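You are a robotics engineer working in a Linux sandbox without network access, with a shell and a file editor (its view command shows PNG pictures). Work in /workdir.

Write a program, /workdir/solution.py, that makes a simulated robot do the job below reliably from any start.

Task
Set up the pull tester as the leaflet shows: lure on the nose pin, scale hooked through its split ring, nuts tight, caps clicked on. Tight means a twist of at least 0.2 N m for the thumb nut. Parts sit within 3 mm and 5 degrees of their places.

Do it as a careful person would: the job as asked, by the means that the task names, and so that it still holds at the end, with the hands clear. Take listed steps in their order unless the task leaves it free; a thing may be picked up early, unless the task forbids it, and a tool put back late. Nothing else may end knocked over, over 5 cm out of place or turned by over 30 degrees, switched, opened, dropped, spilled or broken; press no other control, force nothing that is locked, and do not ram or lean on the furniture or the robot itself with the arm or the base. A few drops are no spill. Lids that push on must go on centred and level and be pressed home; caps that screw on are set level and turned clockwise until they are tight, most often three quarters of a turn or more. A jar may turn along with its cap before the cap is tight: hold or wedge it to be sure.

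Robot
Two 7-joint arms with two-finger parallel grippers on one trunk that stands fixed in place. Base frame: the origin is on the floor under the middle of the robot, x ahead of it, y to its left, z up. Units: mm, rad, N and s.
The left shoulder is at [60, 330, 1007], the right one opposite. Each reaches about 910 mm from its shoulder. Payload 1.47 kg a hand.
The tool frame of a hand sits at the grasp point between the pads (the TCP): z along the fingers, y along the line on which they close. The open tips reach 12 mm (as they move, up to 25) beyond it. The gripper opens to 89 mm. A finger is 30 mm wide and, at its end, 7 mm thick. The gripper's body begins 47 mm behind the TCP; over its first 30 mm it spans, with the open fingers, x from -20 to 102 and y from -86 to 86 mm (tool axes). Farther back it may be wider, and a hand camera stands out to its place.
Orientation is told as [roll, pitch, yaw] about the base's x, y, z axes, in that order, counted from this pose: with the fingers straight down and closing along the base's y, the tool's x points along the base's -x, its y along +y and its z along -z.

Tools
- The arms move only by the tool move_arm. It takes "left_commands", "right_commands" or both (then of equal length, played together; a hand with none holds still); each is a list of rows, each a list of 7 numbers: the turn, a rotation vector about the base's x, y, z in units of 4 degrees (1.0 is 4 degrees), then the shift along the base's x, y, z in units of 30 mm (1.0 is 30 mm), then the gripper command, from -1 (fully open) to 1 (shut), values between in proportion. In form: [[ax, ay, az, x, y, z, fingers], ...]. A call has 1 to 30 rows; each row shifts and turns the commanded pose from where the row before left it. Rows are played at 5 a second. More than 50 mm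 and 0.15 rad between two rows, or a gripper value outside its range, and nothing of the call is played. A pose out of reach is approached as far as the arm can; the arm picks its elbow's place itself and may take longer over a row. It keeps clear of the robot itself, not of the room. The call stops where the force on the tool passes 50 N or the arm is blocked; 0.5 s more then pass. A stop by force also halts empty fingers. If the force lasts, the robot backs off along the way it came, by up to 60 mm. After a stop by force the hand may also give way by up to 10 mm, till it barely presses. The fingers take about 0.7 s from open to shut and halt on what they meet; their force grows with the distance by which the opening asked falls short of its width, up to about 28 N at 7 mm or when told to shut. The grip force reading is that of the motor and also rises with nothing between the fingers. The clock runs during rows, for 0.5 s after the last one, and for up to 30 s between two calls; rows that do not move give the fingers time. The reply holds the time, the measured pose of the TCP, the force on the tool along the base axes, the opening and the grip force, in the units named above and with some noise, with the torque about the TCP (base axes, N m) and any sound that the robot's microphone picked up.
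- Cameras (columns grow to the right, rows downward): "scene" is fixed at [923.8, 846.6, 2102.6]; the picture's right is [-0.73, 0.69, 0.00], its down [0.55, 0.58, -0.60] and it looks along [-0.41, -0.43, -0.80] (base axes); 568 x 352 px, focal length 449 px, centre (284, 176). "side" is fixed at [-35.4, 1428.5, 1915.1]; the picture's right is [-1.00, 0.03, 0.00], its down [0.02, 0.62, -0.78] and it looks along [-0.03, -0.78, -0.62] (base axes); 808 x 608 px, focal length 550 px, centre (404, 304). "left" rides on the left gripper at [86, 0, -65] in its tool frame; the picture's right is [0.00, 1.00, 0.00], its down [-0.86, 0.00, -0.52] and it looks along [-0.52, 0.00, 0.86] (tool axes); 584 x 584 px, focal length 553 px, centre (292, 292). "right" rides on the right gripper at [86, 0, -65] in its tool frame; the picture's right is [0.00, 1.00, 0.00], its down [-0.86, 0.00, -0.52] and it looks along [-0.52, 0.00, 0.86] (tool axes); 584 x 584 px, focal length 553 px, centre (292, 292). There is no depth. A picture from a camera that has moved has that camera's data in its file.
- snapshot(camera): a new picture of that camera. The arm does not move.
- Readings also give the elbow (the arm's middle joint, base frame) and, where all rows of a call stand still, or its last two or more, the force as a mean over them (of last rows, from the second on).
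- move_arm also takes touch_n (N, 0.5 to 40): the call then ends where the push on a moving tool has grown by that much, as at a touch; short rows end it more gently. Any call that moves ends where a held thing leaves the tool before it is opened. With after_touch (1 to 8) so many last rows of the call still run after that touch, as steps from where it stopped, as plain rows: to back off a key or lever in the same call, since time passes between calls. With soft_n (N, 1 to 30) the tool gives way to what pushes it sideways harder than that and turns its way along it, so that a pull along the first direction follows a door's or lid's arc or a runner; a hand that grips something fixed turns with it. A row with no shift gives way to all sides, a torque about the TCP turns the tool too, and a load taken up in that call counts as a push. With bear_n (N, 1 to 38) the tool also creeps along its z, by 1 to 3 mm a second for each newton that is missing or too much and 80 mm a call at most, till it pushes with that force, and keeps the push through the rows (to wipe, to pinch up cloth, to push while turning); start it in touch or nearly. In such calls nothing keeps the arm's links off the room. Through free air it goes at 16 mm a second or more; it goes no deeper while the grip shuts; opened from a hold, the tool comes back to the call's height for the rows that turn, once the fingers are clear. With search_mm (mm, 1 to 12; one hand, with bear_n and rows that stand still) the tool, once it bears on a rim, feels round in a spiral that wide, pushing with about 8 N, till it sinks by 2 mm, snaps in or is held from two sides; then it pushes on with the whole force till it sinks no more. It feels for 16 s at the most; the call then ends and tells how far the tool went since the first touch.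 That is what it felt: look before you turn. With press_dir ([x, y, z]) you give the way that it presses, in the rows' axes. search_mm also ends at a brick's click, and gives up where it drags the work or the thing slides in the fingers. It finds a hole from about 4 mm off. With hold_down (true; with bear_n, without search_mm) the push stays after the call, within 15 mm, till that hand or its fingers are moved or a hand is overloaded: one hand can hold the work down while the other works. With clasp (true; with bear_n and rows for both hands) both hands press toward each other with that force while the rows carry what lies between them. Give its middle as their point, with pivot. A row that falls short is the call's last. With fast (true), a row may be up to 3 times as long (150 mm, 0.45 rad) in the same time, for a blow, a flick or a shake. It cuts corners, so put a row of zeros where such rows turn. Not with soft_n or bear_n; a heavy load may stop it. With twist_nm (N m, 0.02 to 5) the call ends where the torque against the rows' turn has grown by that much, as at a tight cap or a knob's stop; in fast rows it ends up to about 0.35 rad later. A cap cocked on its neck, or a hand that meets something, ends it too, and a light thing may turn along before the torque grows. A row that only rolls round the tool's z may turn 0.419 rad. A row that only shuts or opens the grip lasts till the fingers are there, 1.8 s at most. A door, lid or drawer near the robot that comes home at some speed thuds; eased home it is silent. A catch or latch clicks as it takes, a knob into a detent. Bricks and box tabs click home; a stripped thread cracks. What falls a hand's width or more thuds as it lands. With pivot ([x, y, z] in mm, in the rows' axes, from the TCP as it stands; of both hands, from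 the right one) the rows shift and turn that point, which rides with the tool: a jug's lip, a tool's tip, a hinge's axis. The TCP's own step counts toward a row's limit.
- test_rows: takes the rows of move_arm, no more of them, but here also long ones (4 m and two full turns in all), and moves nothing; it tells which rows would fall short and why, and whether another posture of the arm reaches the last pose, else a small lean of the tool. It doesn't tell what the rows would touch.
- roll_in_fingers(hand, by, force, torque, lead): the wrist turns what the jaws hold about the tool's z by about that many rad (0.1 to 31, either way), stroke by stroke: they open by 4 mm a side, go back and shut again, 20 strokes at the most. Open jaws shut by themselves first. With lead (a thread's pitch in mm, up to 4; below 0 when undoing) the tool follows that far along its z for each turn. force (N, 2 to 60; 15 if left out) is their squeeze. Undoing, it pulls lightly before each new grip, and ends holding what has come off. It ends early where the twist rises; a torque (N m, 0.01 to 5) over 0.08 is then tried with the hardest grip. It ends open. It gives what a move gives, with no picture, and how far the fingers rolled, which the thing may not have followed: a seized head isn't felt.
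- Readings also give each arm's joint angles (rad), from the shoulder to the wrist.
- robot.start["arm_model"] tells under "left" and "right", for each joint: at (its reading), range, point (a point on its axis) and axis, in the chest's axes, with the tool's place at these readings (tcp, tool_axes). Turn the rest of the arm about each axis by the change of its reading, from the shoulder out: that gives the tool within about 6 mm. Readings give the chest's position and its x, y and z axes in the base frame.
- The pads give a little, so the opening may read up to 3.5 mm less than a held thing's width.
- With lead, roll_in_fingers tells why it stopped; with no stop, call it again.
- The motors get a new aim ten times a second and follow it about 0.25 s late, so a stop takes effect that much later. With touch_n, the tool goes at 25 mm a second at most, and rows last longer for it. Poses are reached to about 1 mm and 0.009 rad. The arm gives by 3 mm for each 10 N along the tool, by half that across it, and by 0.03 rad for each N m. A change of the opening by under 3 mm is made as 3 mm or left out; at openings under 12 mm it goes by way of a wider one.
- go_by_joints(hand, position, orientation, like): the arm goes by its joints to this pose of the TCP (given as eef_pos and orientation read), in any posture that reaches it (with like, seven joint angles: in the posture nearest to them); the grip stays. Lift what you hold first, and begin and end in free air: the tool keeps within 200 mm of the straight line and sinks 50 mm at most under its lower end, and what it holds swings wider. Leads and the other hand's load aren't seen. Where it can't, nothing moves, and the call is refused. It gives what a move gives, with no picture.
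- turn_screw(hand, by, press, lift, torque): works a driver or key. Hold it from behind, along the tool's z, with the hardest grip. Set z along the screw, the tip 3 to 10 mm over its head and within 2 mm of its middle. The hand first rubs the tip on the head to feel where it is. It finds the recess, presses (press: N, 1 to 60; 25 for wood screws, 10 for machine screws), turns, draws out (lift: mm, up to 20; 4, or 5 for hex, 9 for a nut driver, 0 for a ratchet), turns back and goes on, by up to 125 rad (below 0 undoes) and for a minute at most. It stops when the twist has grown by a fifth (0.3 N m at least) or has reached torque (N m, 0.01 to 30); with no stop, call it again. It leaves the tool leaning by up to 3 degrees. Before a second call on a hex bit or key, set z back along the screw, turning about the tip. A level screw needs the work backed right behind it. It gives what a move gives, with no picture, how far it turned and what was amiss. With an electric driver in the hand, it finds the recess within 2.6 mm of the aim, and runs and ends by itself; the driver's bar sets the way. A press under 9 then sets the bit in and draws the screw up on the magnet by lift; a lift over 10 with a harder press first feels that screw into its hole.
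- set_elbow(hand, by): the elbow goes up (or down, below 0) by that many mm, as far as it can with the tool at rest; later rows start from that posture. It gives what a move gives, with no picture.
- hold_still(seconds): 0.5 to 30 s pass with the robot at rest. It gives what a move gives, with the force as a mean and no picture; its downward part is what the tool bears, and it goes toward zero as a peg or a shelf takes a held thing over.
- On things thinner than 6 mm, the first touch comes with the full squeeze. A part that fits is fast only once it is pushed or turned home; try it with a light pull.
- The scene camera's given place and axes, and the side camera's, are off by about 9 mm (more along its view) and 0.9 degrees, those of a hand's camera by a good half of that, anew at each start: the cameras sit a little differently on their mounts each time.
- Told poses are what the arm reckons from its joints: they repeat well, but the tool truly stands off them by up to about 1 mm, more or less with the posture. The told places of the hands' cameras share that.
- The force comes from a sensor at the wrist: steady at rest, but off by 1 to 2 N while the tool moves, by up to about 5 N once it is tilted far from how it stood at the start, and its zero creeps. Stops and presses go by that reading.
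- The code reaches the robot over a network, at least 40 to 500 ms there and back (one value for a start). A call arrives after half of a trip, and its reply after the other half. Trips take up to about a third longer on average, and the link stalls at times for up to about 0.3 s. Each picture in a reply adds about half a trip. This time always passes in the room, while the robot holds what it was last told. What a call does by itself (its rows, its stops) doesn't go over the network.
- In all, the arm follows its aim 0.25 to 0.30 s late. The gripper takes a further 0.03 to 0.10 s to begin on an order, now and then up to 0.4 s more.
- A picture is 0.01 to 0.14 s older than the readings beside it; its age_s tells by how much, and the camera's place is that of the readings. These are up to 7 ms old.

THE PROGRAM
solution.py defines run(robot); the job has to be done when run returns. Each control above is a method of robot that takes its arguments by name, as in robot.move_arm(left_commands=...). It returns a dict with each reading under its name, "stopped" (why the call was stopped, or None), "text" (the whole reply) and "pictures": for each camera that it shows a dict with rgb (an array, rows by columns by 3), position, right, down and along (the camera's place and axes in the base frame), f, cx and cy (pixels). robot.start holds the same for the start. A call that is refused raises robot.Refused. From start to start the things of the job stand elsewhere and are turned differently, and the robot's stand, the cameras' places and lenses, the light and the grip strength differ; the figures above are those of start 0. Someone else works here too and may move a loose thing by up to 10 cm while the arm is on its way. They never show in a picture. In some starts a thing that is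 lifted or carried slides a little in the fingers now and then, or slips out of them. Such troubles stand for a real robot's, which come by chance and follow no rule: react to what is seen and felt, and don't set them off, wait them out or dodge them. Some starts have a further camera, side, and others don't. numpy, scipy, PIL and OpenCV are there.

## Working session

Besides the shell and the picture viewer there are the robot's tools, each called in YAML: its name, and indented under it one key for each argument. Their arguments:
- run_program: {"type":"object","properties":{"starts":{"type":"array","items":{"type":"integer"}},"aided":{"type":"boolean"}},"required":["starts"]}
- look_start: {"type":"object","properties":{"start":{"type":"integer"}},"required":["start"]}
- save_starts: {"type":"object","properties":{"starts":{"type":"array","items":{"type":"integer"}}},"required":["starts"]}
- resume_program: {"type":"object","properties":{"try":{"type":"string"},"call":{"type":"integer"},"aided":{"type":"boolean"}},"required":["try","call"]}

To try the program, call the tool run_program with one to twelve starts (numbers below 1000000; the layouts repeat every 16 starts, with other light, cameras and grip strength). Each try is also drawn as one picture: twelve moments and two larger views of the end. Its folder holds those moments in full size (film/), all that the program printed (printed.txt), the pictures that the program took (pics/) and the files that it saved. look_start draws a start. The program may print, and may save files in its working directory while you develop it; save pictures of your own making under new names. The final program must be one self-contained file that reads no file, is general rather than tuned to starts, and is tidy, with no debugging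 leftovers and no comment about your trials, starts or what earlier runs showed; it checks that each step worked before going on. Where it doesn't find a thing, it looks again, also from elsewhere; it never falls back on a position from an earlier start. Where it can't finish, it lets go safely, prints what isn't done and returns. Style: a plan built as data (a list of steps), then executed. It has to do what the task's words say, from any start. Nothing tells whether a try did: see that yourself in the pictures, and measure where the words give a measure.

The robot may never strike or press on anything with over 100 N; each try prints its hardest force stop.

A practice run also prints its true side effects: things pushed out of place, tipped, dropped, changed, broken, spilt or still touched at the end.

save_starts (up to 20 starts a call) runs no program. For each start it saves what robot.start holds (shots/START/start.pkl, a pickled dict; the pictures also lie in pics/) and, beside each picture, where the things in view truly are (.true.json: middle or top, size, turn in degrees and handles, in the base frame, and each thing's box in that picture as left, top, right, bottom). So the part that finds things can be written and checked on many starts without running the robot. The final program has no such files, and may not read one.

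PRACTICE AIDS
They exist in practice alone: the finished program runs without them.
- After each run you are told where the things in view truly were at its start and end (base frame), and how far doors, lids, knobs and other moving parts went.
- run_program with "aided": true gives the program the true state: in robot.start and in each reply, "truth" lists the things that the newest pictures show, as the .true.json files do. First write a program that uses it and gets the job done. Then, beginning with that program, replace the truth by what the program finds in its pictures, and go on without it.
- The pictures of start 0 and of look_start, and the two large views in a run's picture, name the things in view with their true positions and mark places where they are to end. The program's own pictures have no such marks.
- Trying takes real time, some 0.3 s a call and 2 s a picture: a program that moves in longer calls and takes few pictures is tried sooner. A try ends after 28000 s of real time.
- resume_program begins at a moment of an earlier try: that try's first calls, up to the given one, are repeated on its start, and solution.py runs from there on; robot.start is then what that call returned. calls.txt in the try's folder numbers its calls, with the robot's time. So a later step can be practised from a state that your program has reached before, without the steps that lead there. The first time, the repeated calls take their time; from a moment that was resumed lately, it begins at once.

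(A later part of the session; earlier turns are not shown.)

```bash
cd /workdir/runs; awk '$1>=438 && $1<=470' 013_start0/mycalls.txt | cut -c1-250; echo; awk '$1>=578 && $1<=620' 013_start12/mycalls.txt | cut -c1-300
```

```text
438 826.8 mo l n1 {'touch_n': 6} [623.8, -155.1, 853.1] [0.003, 0.346, -3.14] F[0.2, -0.1, 1.0] M[0.03, 0.08, -0.01] w88.9 0.1 
440 828.5 mo l n1  [623.7, -155.3, 853.5] [0.003, 0.346, -3.14] F[0.4, -0.1, 1.0] M[0.03, 0.1, -0.02] w78.1 0.1 
441 831.2 mo l n10 {'touch_n': 5} [624.0, -154.2, 820.5] [-0.002, 0.34, -3.142] F[0.3, -0.3, 0.9] M[0.06, 0.08, -0.01] w78.1 0.2 
442 832.8 mo l n1  [624.0, -154.3, 821.0] [0.0, 0.34, -3.142] F[0.2, -0.2, 1.2] M[0.05, 0.09, -0.01] w68.9 28.3 
443 835.6 mo l n10  [624.1, -154.0, 927.4] [0.0, 0.341, 3.142] F[-0.5, 0.1, 0.6] M[0.02, -0.03, -0.02] w68.9 28.4 
444 837.6 go l n0  [725.1, 17.0, 927.7] [0.002, 0.346, 3.128] F[0.5, 0.2, 0.5] M[0.0, 0.1, -0.02] w68.9 28.0 
445 838.5 mo l n1  [724.4, 15.7, 927.5] [0.002, 0.346, 3.126] F[0.1, -0.6, 0.9] M[0.1, 0.07, 0.01] w68.9 27.7 
446 840.1 mo l n1 {'touch_n': 6} [724.8, 15.4, 904.7] [0.002, 0.346, 3.128] F[0.2, -0.1, 0.9] M[0.03, 0.09, -0.02] w68.9 27.6 
448 842.2 mo l n1 {'touch_n': 6} [722.7, 15.6, 901.9] [0.002, 0.345, 3.134] F[0.0, -0.4, 0.6] M[0.08, 0.04, 0.0] w68.9 27.8 
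449 846.1 mo l n16 {'touch_n': 4} [722.8, 15.4, 849.4] [-0.003, 0.339, 3.133] F[0.3, 0.0, 0.9] M[0.03, 0.09, -0.01] w68.9 28.1 
450 847.1 mo l n1  [722.8, 15.3, 849.7] [-0.003, 0.339, 3.133] F[0.5, -0.1, 0.6] M[0.04, 0.1, -0.01] w68.9 27.6 
452 849.0 mo l n1  [722.4, 14.9, 849.8] [-0.007, 0.342, 3.138] F[0.4, -0.4, 1.4] M[0.08, 0.14, 0.0] w78.1 0.1 
453 851.1 mo l n7  [721.9, 15.1, 883.1] [-0.007, 0.342, 3.136] F[0.4, 0.0, 1.6] M[0.02, 0.14, -0.02] w78.1 0.2 
454 852.4 mo l n1  [722.0, 15.1, 883.1] [-0.007, 0.342, 3.138] F[0.4, -0.1, 1.2] M[0.04, 0.12, -0.01] w88.9 0.1 
455 854.1 go l n0  [720.5, 42.0, 917.6] [0.239, 0.152, -3.105] F[0.1, -0.2, 0.6] M[0.06, 0.03, 0.0] w88.9 0.1 
456 855.0 mo l n1  [720.6, 42.1, 917.6] [0.239, 0.15, -3.105] F[0.2, -0.5, 1.1] M[0.13, 0.05, 0.0] w88.9 0.0 
458 858.0 go l n0  [666.2, 3.3, 906.9] [-0.475, 0.388, 2.162] F[0.8, 0.0, 1.1] M[0.04, 0.17, -0.01] w88.9 0.1 
459 858.9 mo l n1  [665.8, 3.1, 907.0] [-0.475, 0.388, 2.162] F[-0.2, -0.3, 1.0] M[0.07, 0.07, 0.01] w88.9 0.2 
461 862.7 go l n0  [389.2, 390.3, 1086.5] [0.0, 0.004, 3.14] F[0.1, -0.4, 1.1] M[0.06, 0.01, -0.01] w88.9 0.0 
462 863.6 mo l n1  [389.6, 390.0, 1086.4] [-0.002, 0.0, 3.14] F[0.2, -0.4, 1.0] M[0.07, 0.03, -0.01] w88.9 0.0 

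578 1000.4 mo l n1 {'touch_n': 6} [620.4, -3.4, 859.0] [0.0, -0.17, -1.569] F[-0.8, -0.5, -0.6] M[0.07, -0.12, 0.05] w88.8 0.0 
580 1002.2 mo l n1  [620.8, -3.2, 859.3] [0.0, -0.17, -1.569] F[-0.7, -0.8, -0.2] M[0.12, -0.1, 0.04] w12.5 0.0 
581 1005.2 mo l n12 {'touch_n': 5} [621.6, -2.6, 815.0] [0.001, -0.183, -1.569] F[-0.5, -0.8, -0.4] M[0.1, -0.07, 0.05] w12.5 0.2 
582 1006.2 mo l n1  [621.6, -2.6, 815.1] [0.001, -0.183, -1.569] F[-0.5, -0.4, -0.2] M[0.04, -0.05, 0.05] w4.0 25.3 
583 1008.9 mo l n10  [621.6, -3.0, 920.5] [0.003, -0.183, -1.569] F[-0.5, -0.6, -0.7] M[0.06, -0.07, 0.03] w4.0 26.1 
584 1011.3 go l n0  [718.7, 165.8, 921.1] [0.0, -0.185, -1.588] F[-0.6, -0.4, -0.7] M[0.04, -0.07, 0.04] w4.0 25.3 
585 1012.9 mo l n1  [719.4, 166.9, 920.9] [-0.002, -0.185, -1.588] F[-0.6, -0.8, -0.9] M[0.1, -0.09, 0.03] w4.0 25.5 
586 1014.4 mo l n1 {'touch_n': 6} [718.7, 166.9, 897.1] [-0.002, -0.185, -1.588] F[-0.7, -0.4, -0.7] M[0.05, -0.09, 0.04] w4.0 26.4 
588 1016.1 mo l n2 {'touch_n': 6} [717.9, 164.9, 891.2] [0.002, -0.162, -1.601] F[-0.6, -0.5, -0.5] M[0.07, -0.08, 0.03] w4.0 25.6 
589 1017.7 mo l n16 {'touch_n': 4} [718.4, 163.6, 889.6] [0.002, -0.162, -1.601] F[-0.5, -0.7, 0.3] M[0.07, -0.05, 0.03] w4.0 25.8 stopped in row 5 (left hand): the force on the tool changed by as much as was asked; the commanded pose now lies on the row's line, as far along as the tool got
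590 1035.0 mo l n3 {'bear_n': 8} [719.4, 163.8, 888.9] [0.012, -0.175, -1.623] F[-0.6, -0.6, 7.5] M[-0.23, -0.01, 0.02] w4.0 25.6 the left tool went since the first touch: [0.5, 0.5, -0.5]
591 1035.8 mo l n1  [719.4, 163.8, 888.9] [0.012, -0.175, -1.623] F[-0.6, -0.6, 7.3] M[-0.23, -0.03, 0.02] w4.0 25.3 
593 1037.3 mo l n2  [718.4, 164.1, 889.5] [0.007, -0.164, -1.602] F[-0.3, -1.1, 2.0] M[-0.01, -0.06, 0.03] w4.0 25.9 
595 1038.8 mo l n1 {'touch_n': 6} [718.2, 161.5, 890.4] [-0.002, -0.138, -1.601] F[0.1, -0.4, 3.3] M[-0.11, -0.08, 0.04] w4.0 25.4 
596 1040.2 mo l n17 {'touch_n': 4} [717.6, 161.4, 890.9] [0.0, -0.128, -1.602] F[-0.2, -0.8, 1.1] M[0.01, -0.07, 0.04] w4.0 25.7 stopped in row 4 (left hand): the force on the tool changed by as much as was asked; the commanded pose now lies on the row's line, as far along as the tool got
597 1057.4 mo l n3 {'bear_n': 8} [717.3, 162.4, 890.4] [0.008, -0.136, -1.621] F[-0.2, -1.1, 8.2] M[-0.25, -0.08, 0.04] w4.0 26.0 the left tool went since the first touch: [0.2, 0.4, -0.3]
598 1058.2 mo l n1  [717.3, 162.4, 890.4] [0.008, -0.136, -1.621] F[0.2, -1.4, 7.5] M[-0.2, -0.01, 0.03] w4.0 26.1 
600 1059.6 mo l n1  [717.1, 162.5, 890.6] [0.002, -0.133, -1.607] F[0.1, -1.2, 6.1] M[-0.19, -0.04, 0.03] w4.0 25.7 
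602 1061.0 mo l n1 {'touch_n': 6} [718.1, 161.3, 890.4] [-0.002, -0.127, -1.606] F[-0.8, -0.6, 8.5] M[-0.22, -0.02, 0.02] w4.0 25.7 
603 1062.3 mo l n17 {'touch_n': 4} [717.8, 161.6, 890.8] [0.0, -0.122, -1.606] F[-0.2, -0.9, 1.5] M[0.01, -0.04, 0.02] w4.0 25.9 stopped in row 4 (left hand): the force on the tool changed by as much as was asked; the commanded pose now lies on the row's line, as far along as the tool got
604 1079.5 mo l n3 {'bear_n': 8} [716.9, 162.1, 890.3] [0.003, -0.124, -1.618] F[-0.1, -0.9, 7.9] M[-0.27, -0.06, 0.05] w4.0 25.5 the left tool went since the first touch: [-0.1, 0.7, -0.3]
605 1080.3 mo l n1  [716.9, 161.9, 890.5] [0.002, -0.119, -1.609] F[-0.3, -1.2, 7.8] M[-0.25, -0.07, 0.03] w4.0 25.1 
607 1081.6 mo l n1  [717.1, 162.3, 890.2] [0.002, -0.127, -1.609] F[0.1, -1.4, 6.3] M[-0.2, 0.0, 0.04] w4.0 25.0 
609 1083.0 mo l n1 {'touch_n': 6} [718.3, 160.7, 890.6] [0.002, -0.115, -1.602] F[-1.3, -0.3, 9.4] M[-0.28, 0.03, 0.01] w4.0 25.5 
610 1084.5 mo l n18 {'touch_n': 4} [717.8, 161.2, 890.9] [-0.003, -0.113, -1.6] F[-0.1, -0.5, 1.0] M[0.01, -0.02, 0.04] w4.0 25.6 stopped in row 5 (left hand): the force on the tool changed by as much as was asked; the commanded pose now lies on the row's line, as far along as the tool got
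611 1101.7 mo l n3 {'bear_n': 8} [716.9, 161.7, 890.3] [0.002, -0.117, -1.609] F[0.0, -1.3, 8.0] M[-0.23, -0.02, 0.05] w4.0 25.4 the left tool went since the first touch: [0.0, 0.6, -0.5]
612 1102.5 mo l n1  [716.8, 161.8, 890.3] [0.002, -0.117, -1.609] F[-0.1, -1.2, 7.8] M[-0.2, -0.04, 0.04] w4.0 25.6 
614 1104.0 mo l n1  [716.7, 162.1, 890.4] [-0.002, -0.113, -1.602] F[0.0, -1.3, 6.8] M[-0.26, 0.01, 0.03] w4.0 25.7 
615 1105.9 mo l n6  [715.8, 163.0, 909.9] [-0.011, -0.101, -1.599] F[0.2, -0.5, -0.9] M[0.07, 0.03, 0.03] w4.0 26.0 
616 1107.8 go l n0  [620.8, -8.9, 915.1] [0.0, -0.109, -1.588] F[-0.1, -0.7, -1.0] M[0.07, 0.0, 0.01] w4.0 25.9 
617 1108.6 mo l n1  [620.6, -8.5, 913.9] [-0.002, -0.112, -1.585] F[-0.1, -0.7, -1.2] M[0.08, -0.01, 0.02] w4.0 25.8 
618 1112.6 mo l n3 {'touch_n': 6} [620.8, -8.3, 828.6] [0.005, -0.115, -1.585] F[-0.2, -0.4, -0.8] M[0.05, -0.02, 0.04] w4.0 25.6 
620 1114.6 mo l n9 {'touch_n': 3} [621.4, -8.4, 816.5] [0.0, -0.124, -1.585] F[-0.2, -0.6, -0.1] M[0.05, -0.05, 0.04] w4.0 26.0 stopped in row 5 (left hand): the force on the tool changed by as much as was asked; the commanded pose now lies on the row's line, as far along as the tool got
```

```bash
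cd /workdir/runs; grep -h -i -B3 "heard" 013_start{0,8,12}/mycalls.txt | cut -c1-20,60-330 | sed 's/the commanded pose now lies.*as the tool got//; s/the force on the tool changed by as much as was asked/TOUCH/' | grep -v thud | head -70
```

```text
187 374.1 mo r n1  [75] F[0.1, 0.3, 0.2] M[-0.06, 0.02, -0.01] w0.0 20.0 
188 377.1 mo r n11 {0.002, 0.3, -2.884] F[-0.3, 0.0, 0.8] M[-0.03, -0.02, 0.0] w0.0 22.4 stopped in row 11 (right hand): TOUCH; 
189 380.3 mo r n12 {.0, 0.318, -2.883] F[-10.6, -2.8, 29.7] M[-0.19, 0.46, -0.01] w0.0 22.5 
190 382.6 mo r n7  [83] F[-0.1, 0.3, -0.3] M[-0.04, -0.02, -0.02] w0.0 20.1 heard: snap
--
262 505.3 mo r n1 {'0, -0.307, 1.042] F[0.1, 0.5, 0.0] M[-0.09, 0.02, -0.01] w88.9 0.1 
263 506.8 mo r n1  [42] F[0.1, 0.7, 0.2] M[-0.11, 0.02, -0.01] w0.0 23.0 
264 509.4 mo r n11 {.002, -0.298, 1.049] F[-0.3, 0.4, 0.9] M[-0.09, -0.02, -0.02] w0.0 22.1 stopped in row 10 (right hand): TOUCH; 
265 512.5 mo r n12 {0.014, -0.302, 1.051] F[-14.2, -2.6, 29.5] M[-0.33, 0.51, -0.09] w0.0 21.7 heard: snap
--
279 538.1 mo r n11 {12, 0.348, 1.574] F[-0.7, 0.9, 0.5] M[-0.1, -0.08, 0.04] w27.6 0.1 
280 539.3 mo r n1  [4] F[-0.8, 1.0, 0.5] M[-0.11, -0.1, 0.05] w18.8 28.1 
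281 542.0 mo r n9  [4] F[-0.9, 0.7, 0.3] M[-0.09, -0.13, 0.06] w18.8 28.2 
--
402 757.3 mo r n1 {', 0.002, -1.311] F[-0.8, -0.2, 0.5] M[0.0, -0.11, 0.0] w88.4 0.1 
403 758.9 mo r n1  [5] F[-0.8, -0.2, 0.4] M[0.01, -0.11, 0.0] w0.0 21.9 
404 761.6 mo r n11 {0, 0.002, -1.314] F[-0.9, -0.2, 1.0] M[0.0, -0.13, 0.01] w0.0 21.7 stopped in row 10 (right hand): TOUCH; 
405 764.7 mo r n12 {009, -0.005, -1.316] F[-14.6, -6.0, 29.9] M[-0.16, 0.23, -0.03] w0.0 22.2 heard: snap
--
172 314.2 mo l n2 {' 0.514, 3.138] F[-1.1, 0.2, 0.6] M[-0.01, -0.1, 0.0] w18.9 27.5 
174 315.3 mo l n1 {'05, 0.527, 3.136] F[-1.1, -0.1, 0.8] M[0.02, -0.08, 0.02] w18.9 28.5 
175 317.4 mo l n9 {'05, 0.526, 3.136] F[-1.5, 0.1, 0.1] M[0.05, -0.03, 0.03] w18.9 28.0 stopped in row 7 (left hand): TOUCH; 
176 322.5 mo l n3 {', 0.527, -3.14] F[-2.8, 0.0, 1.2] M[0.12, -0.05, 0.06] w18.9 27.8 the left tool went since the first touch: [-0.3, 0.5, -1.1] / heard: snap / stopped in row 3 (left hand): it sank and bears again, or is held from two sides; the commanded pose is now the measured one
--
259 465.3 mo r n1 {', 0.344, -2.351] F[0.5, -0.3, -0.1] M[0.04, 0.06, 0.03] w18.9 27.5 
260 467.7 mo r n9 {' 0.352, -2.363] F[-0.8, -0.7, 3.2] M[0.01, 0.06, 0.02] w18.9 28.0 
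261 468.5 mo r n1  [] F[-0.8, -0.7, 3.2] M[0.02, 0.03, 0.02] w18.9 28.3 
263 470.1 mo r n1  [] F[0.1, -0.2, -0.1] M[0.04, 0.01, 0.0] w27.5 0.0 heard: snap
--
406 705.3 mo r n1  [4] F[0.1, -0.3, 0.1] M[0.05, 0.01, 0.02] w27.5 0.1 
407 708.3 mo r n12 { 0.527, -2.237] F[0.0, -0.2, -0.5] M[0.05, -0.02, 0.02] w27.5 0.0 
408 709.3 mo r n1  [39] F[0.0, -0.1, -0.1] M[0.03, 0.01, 0.02] w18.9 27.6 
409 711.3 mo r n7  [ F[-0.1, 0.0, -1.8] M[0.05, -0.04, 0.01] w18.9 28.6 heard: pop
```

```bash
cd /workdir/runs; f(){ awk -v a=$2 -v b=$3 '$1>=a && $1<=b' 013_start$1/mycalls.txt | sed 's/the commanded pose now lies.*as the tool got//; s/the force on the tool changed by as much as was asked/TOUCH/; s/the commanded pose is now the measured one//' | cut -c1-260; echo; }; f 0 171 176; f 0 247 252; f 8 264 269; f 8 387 392; f 5 172 178;  f 5 276 282; grep -h "cap" 013_start{0,8,5,12}/mylog.txt | grep refit | cut -c1-120 | grep -E "at \[ ?[78][0-9]" | head -30
```

```text
171 349.7 mo r n1 {'touch_n': 6} [789.6, -134.5, 825.4] [0.005, 0.174, -2.874] F[0.0, 0.1, 0.0] M[-0.03, 0.01, 0.0] w18.7 28.4 
172 352.3 mo r n9 {'touch_n': 4} [789.9, -135.2, 811.1] [0.0, 0.181, -2.892] F[-0.3, -0.1, 2.5] M[-0.04, 0.0, -0.01] w18.7 28.0 
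173 353.2 mo r n1  [789.8, -135.2, 811.1] [0.0, 0.181, -2.892] F[-0.1, -0.2, 2.8] M[-0.03, 0.06, -0.01] w18.7 27.8 
175 354.8 mo r n1  [789.7, -134.9, 808.7] [0.0, 0.18, -2.892] F[-0.2, 0.2, 0.0] M[-0.03, -0.02, -0.01] w27.9 0.0 
176 357.3 mo r n8  [786.7, -135.7, 884.0] [-0.002, 0.174, -2.892] F[0.1, 0.1, 0.2] M[-0.01, 0.0, 0.01] w27.9 0.1 

247 480.1 mo r n1 {'touch_n': 6} [755.5, -138.2, 844.2] [-0.007, 0.173, -2.358] F[-0.1, 0.4, 0.1] M[-0.07, -0.01, -0.01] w18.7 28.0 
248 483.0 mo r n9 {'touch_n': 4} [755.8, -137.0, 830.1] [0.002, 0.181, -2.356] F[0.0, 0.3, 0.8] M[-0.08, 0.03, 0.0] w18.7 28.3 stopped in row 9 (right hand): TOUCH; 
249 483.9 mo r n1  [755.8, -137.0, 830.1] [0.002, 0.181, -2.356] F[-0.1, 0.4, 0.5] M[-0.09, 0.01, 0.0] w18.7 28.3 
251 485.8 mo r n1  [755.8, -137.0, 830.1] [0.002, 0.181, -2.356] F[0.1, 0.5, 0.0] M[-0.09, 0.02, 0.01] w27.9 0.1 
252 488.0 mo r n7  [755.0, -137.3, 882.5] [0.002, 0.181, -2.356] F[0.1, 0.4, -0.2] M[-0.07, 0.01, -0.01] w27.9 0.0 

264 499.0 mo r n10 {'touch_n': 3} [580.1, -20.9, 781.6] [0.009, -0.263, 1.569] F[-1.4, 0.0, 0.5] M[0.0, -0.23, -0.05] w18.8 27.7 stopped in row 10 (right hand): TOUCH; 
265 500.1 mo r n1  [580.0, -20.9, 781.5] [0.009, -0.263, 1.569] F[-1.6, -0.3, 0.3] M[0.01, -0.23, -0.05] w28.1 0.1 
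266 502.9 mo r n10  [580.4, -21.7, 884.0] [0.009, -0.262, 1.567] F[-1.7, -0.3, 0.2] M[0.02, -0.24, -0.06] w28.1 0.1 
267 504.7 mo r n1  [580.5, -21.4, 884.5] [0.009, -0.264, 1.569] F[-1.7, -0.2, 0.2] M[0.01, -0.24, -0.05] w88.8 0.0 
268 506.8 go r n0  [580.5, -29.0, 871.8] [0.0, 0.091, 1.571] F[-1.2, 0.5, 0.4] M[-0.08, -0.18, 0.0] w88.8 0.1 
269 507.9 mo r n1  [580.1, -28.5, 871.7] [0.0, 0.093, 1.571] F[-1.2, 0.2, 0.2] M[-0.03, -0.17, 0.01] w88.8 0.0 

387 731.7 mo r n1 {'touch_n': 6} [706.6, -82.1, 844.6] [0.003, -0.175, 1.047] F[-1.1, -0.4, 0.1] M[0.05, -0.16, -0.02] w18.8 27.8 
388 734.3 mo r n9 {'touch_n': 4} [706.9, -81.3, 830.5] [-0.005, -0.173, 1.047] F[-0.8, -0.3, 0.6] M[0.03, -0.14, -0.01] w18.8 28.0 stopped in row 9 (right hand): TOUCH; 
389 735.2 mo r n1  [706.9, -81.3, 830.5] [-0.005, -0.173, 1.047] F[-1.0, -0.3, 0.4] M[0.03, -0.14, -0.01] w18.8 28.1 
391 737.0 mo r n1  [707.0, -81.3, 830.5] [-0.005, -0.173, 1.047] F[-1.1, -0.4, 0.1] M[0.04, -0.16, -0.01] w27.6 0.0 
392 739.1 mo r n7  [707.0, -81.1, 882.7] [-0.005, -0.173, 1.047] F[-1.0, -0.4, -0.4] M[0.06, -0.15, 0.0] w27.6 0.0 

172 356.1 mo r n1 {'touch_n': 6} [734.6, -34.2, 823.6] [-0.007, 0.361, -2.1] F[-0.2, 0.9, -1.0] M[-0.03, -0.06, -0.03] w18.8 27.8 
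173 358.8 mo r n9 {'touch_n': 4} [735.3, -35.2, 809.5] [-0.005, 0.361, -2.1] F[-1.2, 0.9, 0.8] M[-0.06, -0.1, -0.04] w18.8 28.0 
174 359.9 mo r n1  [735.3, -35.2, 809.5] [-0.005, 0.361, -2.1] F[-1.0, 1.0, 1.2] M[-0.05, -0.13, -0.05] w18.8 28.1 
176 362.2 mo r n1  [735.3, -35.1, 808.4] [-0.005, 0.361, -2.1] F[0.0, 1.1, -0.8] M[-0.05, -0.04, -0.02] w28.0 0.0 heard: snap
177 365.0 mo r n8  [735.5, -35.5, 883.9] [-0.005, 0.361, -2.1] F[-0.3, 0.8, -0.6] M[-0.02, -0.08, -0.04] w28.0 0.0 
178 366.9 mo r n1  [735.4, -35.3, 883.5] [-0.005, 0.361, -2.1] F[-0.4, 0.8, -0.8] M[-0.02, -0.1, -0.04] w88.8 0.0 

276 582.8 mo r n1 {'touch_n': 6} [704.7, -35.4, 843.9] [-0.009, -0.161, 1.049] F[-0.3, 0.5, -0.1] M[-0.03, -0.04, -0.01] w18.8 28.1 
277 585.6 mo r n10 {'touch_n': 4} [704.5, -35.8, 828.2] [-0.009, -0.164, 1.049] F[-0.5, 0.5, 3.5] M[-0.02, -0.06, -0.01] w18.8 28.3 
278 586.8 mo r n1  [704.5, -35.8, 828.2] [-0.011, -0.164, 1.049] F[-0.4, 0.7, 3.3] M[-0.03, -0.07, -0.01] w18.8 28.0 
280 589.1 mo r n1  [704.3, -36.2, 825.2] [-0.009, -0.164, 1.049] F[-0.3, 0.4, -0.2] M[-0.03, -0.05, -0.02] w27.7 0.0 heard: snap
281 591.6 mo r n8  [704.3, -35.6, 882.2] [-0.011, -0.164, 1.049] F[-0.2, 0.3, -0.6] M[-0.01, -0.04, 0.0] w27.7 0.0 
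282 593.4 mo r n1  [704.3, -35.6, 882.0] [-0.011, -0.164, 1.049] F[-0.2, 0.4, -0.4] M[-0.02, -0.04, -0.01] w88.5 0.0 

183 366s 100c refit pivot cap at [ 784.4 -136.6  786. ] tilt 0.4 /0 err [-0.6 -0.6  0. ] dyaw 0 moved 0.7
197 391s 102c refit pivot cap at [ 784.3 -136.9  784.6] tilt 0.5 /0 err [-0.7  0.1 -0.4] dyaw 0 moved 1.4
259 497s 124c refit peg cap at [ 754.9 -137.7  806.2] tilt 0.4 /0 err [-0.1  0.3  0.2] dyaw 0 moved 0.5
273 524s 127c refit peg cap at [ 754.7 -138.1  804.9] tilt 1.1 /0 err [-0.3 -0.1  0.9] dyaw 0 moved 1.4
228 418s 107c refit pivot cap at [ 792.2 -298.5  748.1] tilt 0.0 /0 err [-0.8  0.5  0.1] dyaw 0 moved 0.9
245 448s 113c refit pivot cap at [ 804.3 -344.5  749.1] tilt 87.5 /88 err [-0.7  0.5  0.1] dyaw 0 moved 119.5
251 458s 117c refit pivot cap at [ 804.3 -344.7  749.7] tilt 87.4 /88 err [-0.7  0.3  0.7] dyaw 0 moved 0.6
399 748s 194c refit peg cap at [703.3 -86.4 806.1] tilt 0.1 /0 err [-1.7  0.6  0.1] dyaw 0 moved 1.2
413 776s 198c refit peg cap at [704.4 -86.4 804.2] tilt 0.4 /0 err [-0.6  0.6  0.2] dyaw 0 moved 2.1
126 263s 72c refit pivot cap at [ 786.5 -187.7  747.7] tilt 0.0 /0 err [-0.5  0.3 -0.3] dyaw 0 moved 0.6
159 328s 83c refit pivot cap at [ 787.  -187.2  747.3] tilt 0.0 /0 err [ 0.   0.8 -0.7] dyaw 0 moved 0.8
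184 375s 88c refit pivot cap at [735.1 -36.2 785. ] tilt 0.3 /0 err [ 0.1  0.8 -1. ] dyaw 0 moved 0.2
199 404s 91c refit pivot cap at [735.2 -36.4 785.2] tilt 0.5 /0 err [-0.8  0.6 -0.8] dyaw 0 moved 0.3
288 602s 133c refit peg cap at [704.6 -37.5 804.9] tilt 0.7 /0 err [-0.4  0.5 -1.1] dyaw 0 moved 1.0
302 628s 135c refit peg cap at [705.7 -36.6 805.1] tilt 0.4 /0 err [-0.3  0.4 -0.9] dyaw 0 moved 1.4
318 663s 140c refit peg cap at [705.8 -37.  805.4] tilt 0.5 /0 err [-0.2  1.  -0.6] dyaw 0 moved 0.6
332 691s 143c refit peg cap at [706.1 -37.4 805.4] tilt 0.4 /0 err [ 0.1  0.6 -0.6] dyaw 0 moved 0.5
346 718s 146c refit peg cap at [706.5 -37.9 805.5] tilt 0.2 /0 err [ 0.5  1.1 -0.5] dyaw 0 moved 0.7
360 745s 150c refit peg cap at [706.7 -38.1 805.3] tilt 0.2 /0 err [-0.3  0.9 -0.7] dyaw 0 moved 0.4
374 771s 153c refit peg cap at [707.1 -39.  805.8] tilt 0.6 /0 err [ 0.1  1.  -0.2] dyaw 0 moved 1.1
404 825s 161c refit peg cap at [703.1 -52.5 795.3] tilt 61.7 /16 err [  1.1 -10.5 -26.7] dyaw 0 BAD moved 33.1
187 335s 92c refit pivot cap at [784.9  12.4 785.3] tilt 0.6 /0 err [-0.1 -0.6  0.3] dyaw 0 moved 0.4
202 363s 95c refit pivot cap at [785.4  12.4 784.9] tilt 0.8 /0 err [ 0.4 -0.6 -0.1] dyaw 0 moved 0.7
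271 481s 115c refit peg cap at [755.4  12.2 806.2] tilt 0.0 /0 err [ 0.4 -0.8  0.2] dyaw 0 moved 0.7
287 510s 120c refit peg cap at [756.   12.3 805.9] tilt 0.1 /0 err [ 0.  -0.7 -0.1] dyaw 0 moved 0.7
301 532s 123c refit peg cap at [756.   11.9 806.1] tilt 0.3 /0 err [-0.  -0.1  0.1] dyaw 0 moved 0.5
315 556s 127c refit peg cap at [756.3  11.4 805.7] tilt 0.3 /0 err [ 0.3 -0.6 -0.3] dyaw 0 moved 0.7
329 579s 130c refit peg cap at [756.3  11.6 806.2] tilt 0.4 /0 err [ 0.3 -0.4  0.2] dyaw 0 moved 0.5
343 601s 133c refit peg cap at [756.9  10.7 806.1] tilt 0.1 /0 err [-0.1 -0.3  0.1] dyaw 0 moved 1.1
357 623s 137c refit peg cap at [757.1  10.4 806.2] tilt 0.1 /0 err [ 0.1 -0.6  0.2] dyaw 0 moved 0.4
```

```bash
cd /workdir/runs; sed -n '1,200p' 013_start14/mylog.txt | grep -v "bed moved" | cut -c1-170 | sed -n '1,125p'
```

```text
0 0s 2c cwd /workdir/runs/013_start14 [429.6, 173.1, 1042.6]
54 80s 53c found cradle [705. 326. 758.] tilt 0 1.9/0.78
54 80s 53c found scale [ 680. -334.  761.] tilt 9 1.4/0.72
54 80s 53c found lever [ 529. -283.  760.] tilt 8 1.4/0.60
54 80s 53c found bridge [552. 181. 767.] tilt 0 1.9/0.76
54 80s 53c found lure [500. 334. 753.] tilt 8 1.1/0.68
54 80s 53c found guard [ 569. -105.  783.] tilt 0 1.4/0.59
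54 80s 53c found post [574.  40. 782.] tilt 0 1.7/0.68
54 80s 53c found post [606. -32. 782.] tilt 0 1.3/0.67
54 80s 53c found thumb nut [570. 415. 751.] tilt 0 1.5/0.77
54 80s 53c found thumb nut [616.  91. 761.] tilt 0 1.3/0.75
54 80s 53c found peg cap [ 794. -162.  751.] tilt 180 1.2/0.75
54 80s 53c found pivot cap [ 475. -125.  752.] tilt 99 1.3/0.55
54 80s 53c lens [array([ -4.1,  -5.2, -16.3,   9.7,   0.2,  -4.2,  -0.5,   0.2,  -1.5]), array([-2.2,  1.3, -2.4, -1. , -2.2, -9.7,  0.5, -0.2,  1.5])] bed [704.57  43.01
54 80s 53c ===== cradle
61 118s 56c refit cradle at [704.5 326.1 761.3] tilt 0.1 /0 err [-0.5  1.1  3.3] dyaw -0 BAD moved 0.8
61 118s 56c carry left w 56 lean -0>-0 tip [0.  0.  4.5] last
66 127s 57c confirm True [-0.1 -0.7 -0.5]
74 140s 58c load slid [3.1 0.1 0.3] [-0.2  0.1 -0. ] off [ 2.9  0.1 57.8] [ 0.3 -0.   0.4]
77 150s 58c   > the left tool went since the first touch: [2.9, 1.1, -50.0] / stopped in row 3 (left hand): it sank and bears again, or is held from two sides; the comman
79 151s 59c load slid [ 0.1 -0.  -0.1] [-0.1  0.1 -0. ] off [ 3.4  0.6 -1.1] [ 0.1 -0.1 -0.3]
81 154s 59c load slid [-0.1  0.   0. ] [ 0.1 -0.   0. ] off [ 3.6  0.2 57.6] [ 0.  -0.1 -0.3]
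84 166s 59c   > the left tool went since the first touch: [3.4, -0.5, -50.0] / stopped in row 3 (left hand): it sank and bears again, or is held from two sides; the comma
86 167s 60c load slid [ 0.1  0.  -0.2] [-0.   0.4  0. ] off [ 3.7 -0.2 -0.8] [-0.   0.  -0.1]
88 171s 60c load slid [-0.1 -0.   0.1] [-0. -0. -0.] off [ 3.3 -0.7 57.5] [-0.   0.1 -0. ]
91 183s 60c   > the left tool went since the first touch: [3.2, -0.2, -50.0] / stopped in row 3 (left hand): it sank and bears again, or is held from two sides; the comma
93 183s 61c load slid [ 0.1  0.  -0.1] [0. 0. 0.] off [ 2.2 -0.4 -1. ] [-0.  -0.1 -0.1]
102 195s 64c refit cradle at [706.8 150.  774.7] tilt 0.1 /0 err [1.8 0.  2.7] dyaw -0 BAD moved 1.4
102 195s 65c refit thumb nut at [617.6  91.8 759.5] tilt 0.0 /0 err [1.6 0.8 2.5] dyaw 0 BAD moved 2.1
102 195s 65c sits? off [ 0.3 -0.6 -0.2] [0.1 0.1 0. ]
102 195s 65c ===== lure
109 206s 69c refit lure at [507.5 322.8 754.8] tilt 13.1 /17 err [ 0.5 -0.2  2.8] dyaw 0 BAD moved 1.7
109 206s 70c refit bridge at [552.6 181.  766. ] tilt 0.1 /0 err [ 0.6 -0.   3. ] dyaw -0 BAD moved 1.1
109 206s 70c refit thumb nut at [571.1 413.2 749.9] tilt 0.0 /0 err [ 1.1 -0.8  2.9] dyaw 0 BAD moved 2.1
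109 206s 71c carry left w 27.6 lean -13>-10 tip [ 0.  23.3 -1. ] last
114 219s 72c confirm True [-0.   0.5  0.6]
118 226s 72c SETBACK the fingers did not close on the lure
127 238s 74c refit lure at [512.1 322.4 751.2] tilt 0.5 /0 err [1.1 0.4 2.2] dyaw 0 BAD moved 10.0
127 238s 74c SETBACK no grasp takes the lure to its place
133 245s 77c refit lure at [512.  322.4 751. ] tilt 0.5 /0 err [1.  0.4 2. ] dyaw 0 BAD moved 0.3
133 245s 77c SETBACK no grasp takes the lure to its place
133 245s 77c FAILED lure dev: too many setbacks
133 245s 77c ===== lever
139 255s 80c refit lever at [ 519.2 -288.8  772.5] tilt 8.6 /8 err [ 1.2 -0.8  2.5] dyaw -0 BAD moved 2.3
139 255s 82c carry right w 19.7 lean 9>-0 tip [-5.   0.   4.5] last
145 268s 83c confirm True [-0.9  0.6 -0.1]
153 284s 84c load slid [-0.6  0.   0.4] [-0.6 -0.4  0. ] off [ 1.6  0.3 29.2] [-0.6  0.4  0. ]
157 289s 85c load slid [ 0.2  0.1 -0.2] [-0.2 -0.1 -0.1] off [0.5 0.1 0.1] [-0.   0.5 -0. ]
166 300s 87c refit lever at [678.2 -86.7 786.6] tilt 0.5 /0 err [0.2 0.3 1.6] dyaw -0 moved 1.0
166 300s 88c refit guard at [ 569.  -104.7  782.7] tilt 0.2 /0 err [-1.   0.3  1.7] dyaw -0 moved 0.7
166 300s 89c refit post at [569.7  46.5 782.6] tilt 180.0 /0 err [-5.3  6.5  2.6] dyaw 159 BAD moved 7.8
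166 300s 90c refit post at [606.6 -31.3 781.8] tilt 0.1 /0 err [-0.4  0.7  1.8] dyaw 0 moved 0.8
166 300s 90c sits? off [-0.5  0.5 -0.7] [ 0.2  0.4 -0.3]
166 300s 90c ===== pivot cap
173 312s 95c refit pivot cap at [ 476.  -126.4  751.6] tilt 90.0 /90 err [-1.  -0.4  2.6] dyaw 0 BAD moved 1.3
173 312s 102c carry left w 19 lean -10>55 tip [-2.8  0.  16.7] via [558.  -2. 757.] tilt 26
179 337s 104c confirm True [ 0.4  0.9 -1. ]
187 354s 105c load slid [2.4 0.  0.1] [0.1 0.1 0.4] off [-173.9   88.1   -0.5] [  6.3 -24.6   0. ]
198 370s 107c refit pivot cap at [558.6  -3.5 760.8] tilt 0.0 /0 err [1.6 1.5 2.8] dyaw 0 BAD moved 3.9
198 370s 109c refit post at [577.   41.1 782.8] tilt 0.1 /0 err [2.  1.1 2.8] dyaw 0 BAD moved 9.1
198 370s 110c carry right w 19 lean -10>-10 tip [5.1 0.  7. ] last
204 385s 111c confirm True [-1.5 -0.1  0.1]
212 400s 112c load slid [-1.9  0.1  2. ] [-0.1 -0.5  0. ] off [ 2.8  0.2 17. ] [ 0.1 -0.4 -0. ]
216 404s 112c load slid [-0.2  0.2  0.1] [ 0.  -0.8 -0. ] off [ 1.1  0.2 -0.2] [-0.2 -0.7 -0. ]
225 417s 115c refit pivot cap at [735.  -86.8 787.3] tilt 0.5 /0 err [-0.   0.2  1.3] dyaw 0 moved 0.9
225 417s 116c refit post at [598.3 -50.6 784. ] tilt 6.6 /90 err [21.3 -0.6 26. ] dyaw 0 BAD moved 21.1
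225 417s 117c refit peg cap at [ 794.8 -161.9  749.8] tilt 180.0 /180 err [-0.2  0.1  1.8] dyaw 0 moved 1.4
225 417s 117c sits? off [ 0.1 -0.1  0.6] [-0.4  0.3 -0. ]
225 417s 117c push right lean -17
231 436s 117c   > heard: snap
239 447s 120c refit pivot cap at [734.5 -87.1 786.6] tilt 0.4 /0 err [-0.5 -0.1  1.6] dyaw 0 moved 0.9
239 447s 120c sits? off [-0.1 -0.1 -0.1] [ 0.3  0.2 -0. ]
239 447s 120c ===== scale
245 457s 124c refit scale at [ 677.5 -330.   757.6] tilt 8.9 /9 err [-0.5  0.   2.6] dyaw -1 BAD moved 0.8
245 457s 126c carry right w 28 lean 18>10 tip [  0.  -11.    2.6] last
257 486s 128c load slid [-0.3  0.   0.9] [-0.3 -0.   0. ] off [-0.7 -0.5 24.2] [-0.  -0.2 -0.1]
261 491s 128c load slid [ 0.  0. -0.] [-0.3 -0.  -0.1] off [ 1.  -0.4  0.6] [-0.2 -0.4  0.1]
270 503s 132c refit scale at [705.9  -4.5 789.3] tilt 0.1 /0 err [-0.1 -0.5  1.3] dyaw 0 moved 1.2
270 503s 132c sits? off [ 0.9 -1.1  0.3] [-0.1  0.   0.2]
270 503s 132c ===== peg cap
276 513s 135c refit peg cap at [ 794.3 -161.8  749.8] tilt 180.0 /180 err [-0.7  0.2  1.8] dyaw 0 moved 0.5
276 513s 145c carry right w 19 lean 50>-17 tip [1.9 0.  2. ] via [570.  -3. 767.] tilt 113
289 549s 146c load slid [0.1 0.1 0.6] [-0.2  1.7 -0.2] off [-134.    75.4  -22.4] [ -0.  114.7   0. ]
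300 565s 151c refit peg cap at [567.7  -1.8 761.4] tilt 90.0 /88 err [0.7 0.2 2.4] dyaw 0 BAD moved 8.5
300 565s 152c refit post at [577.5 -50.7 759.8] tilt 90.0 /90 err [ 0.5 -0.7  1.8] dyaw 0 moved 31.9
300 565s 160c carry left w 19 lean 10>10 tip [ 2.8  0.  16.7] via [568.   0. 762.] tilt 90
306 589s 161c confirm True [ 0.4  0.6 -0.6]
314 605s 161c load slid [ 0.8 -0.   1.3] [ 0.1  0.7 -0.4] off [-145.2   87.6  -24.6] [ 0.3 90.6  0. ]
324 620s 164c refit peg cap at [559.6  -0.1 761.6] tilt 89.9 /88 err [ 1.6 -0.1  2.6] dyaw 0 BAD moved 2.1
324 620s 165c carry right w 19 lean 40>-50 tip [-3.2  0.   3.1] last
330 632s 166c confirm True [-1.2 -0.8 -0.2]
332 635s 166c SETBACK the fingers did not get round the peg cap
341 647s 170c refit peg cap at [557.8  -0.6 761.5] tilt 87.4 /88 err [-0.2 -0.6  2.5] dyaw 0 BAD moved 0.8
341 647s 173c refit post at [581.6   9.1 760. ] tilt 90.0 /90 err [-0.4 -0.9  2. ] dyaw 0 BAD moved 39.6
341 647s 174c carry right w 19 lean 38>-50 tip [4.6 0.  4.3] last
354 677s 176c load slid [ 0.1 -0.1  0.4] [-0.2 -1.5  0.3] off [ 0.  -0.3 19.3] [-0.5  1.2 -0. ]
358 682s 176c load slid [-0.7 -0.2  0.9] [-0.2  1.4  0.2] off [0.  0.4 2.3] [-0.3 -1.6 -0. ]
367 695s 179c refit peg cap at [704.3 -86.9 807.3] tilt 0.6 /0 err [-0.7  0.1  1.3] dyaw 0 moved 1.9
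367 695s 179c sits? off [ 0.1 -0.2  1.9] [-0.5  0.3 -0. ]
367 695s 179c push right lean 0
373 710s 179c   > heard: snap
381 720s 182c refit peg cap at [704.5 -86.6 806.2] tilt 0.3 /0 err [-0.5 -0.6  2.2] dyaw 0 BAD moved 1.2
381 720s 182c sits? off [0.3 0.2 0.8] [-0.2  0.2 -0. ]
381 720s 182c ===== left post
387 728s 185c refit post at [581.8   9.3 760.1] tilt 90.0 /90 err [-0.2 -0.7  2.1] dyaw 0 BAD moved 0.3
387 728s 186c carry left w 15.8 lean 40>-50 tip [ 0.   7.6 43.3] last
393 742s 187c confirm True [ 1.3 -0.8 -0. ]
401 760s 188c load slid [-0.6  0.6 -0.8] [-0.4 -0.   0.6] off [-1.1  2.5 21.4] [ 0.1 -0.6 -0.1]
404 781s 188c   > the left tool went since the first touch: [-0.1, -3.0, -3.5]
406 782s 188c load slid [-2.7 -0.6 -2.3] [ 0.2 -6.8 -0.4] off [ 0.7 -3.3  8.9] [-7.3  0.1  0.2]
408 784s 188c load slid [-0.   0.2  0.5] [ 0.3  9.4 -0.4] off [-1.6 -3.8 18.4] [ 2.6  1.1 -0. ]
410 785s 189c load slid [-0.1  0.   0.1] [ 0.   0.1 -0. ] off [ 0.  -0.2 18.4] [ 0.2  0.  -0.1]
413 806s 189c   > the left tool went since the first touch: [2.6, -3.9, -3.1]
415 806s 189c load slid [ 1.6 -1.3 -6.2] [ 1.  -0.1 -1.5] off [2.5 1.3 7.4] [-0.6  1.4  1.9]
417 808s 190c load slid [-0.3  0.2  0.2] [ 0.2 -0.2 -0.1] off [ 2.6  0.4 20.1] [-0.8  1.7  1.8]
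420 829s 190c   > the left tool went since the first touch: [1.9, -2.2, -3.7]
422 830s 190c load slid [-3.5  0.2 -2.1] [-0.2 -3.1  0.4] off [ 1.4 -2.6  7.4] [-3.2 -0.7 -2.3]
423 832s 190c SETBACK the left post does not go into its place
428 844s 191c load slid [-3.2  0.3  2.2] [-0.2 -0.7  0.3] off [-87.1 -91.2 -20.1] [  13.2 -119.8 -121.3]
438 859s 194c LOST post [582.   9. 760.]
441 864s 196c refit post at [581.8   9.  760.2] tilt 90.1 /90 err [-0.2 -0.   2.2] dyaw 0 moved 0.4
448 874s 199c refit post at [581.4   8.4 761. ] tilt 90.0 /90 err [-0.6 -0.6  3. ] dyaw 0 BAD moved 1.1
448 874s 208c carry left w 15.8 lean 0>0 tip [ 0. -3. 44.] via [570.   0. 760.] tilt 90
461 909s 209c load slid [2.6 0.  0.6] [0.  0.2 0. ] off [-98.8 -69.2 -17.4] [ -0.1 126.9 127.5]
472 924s 213c refit post at [570.4  27.2 761.2] tilt 90.1 /90 err [0.4 1.2 3.2] dyaw 0 BAD moved 2.3
```

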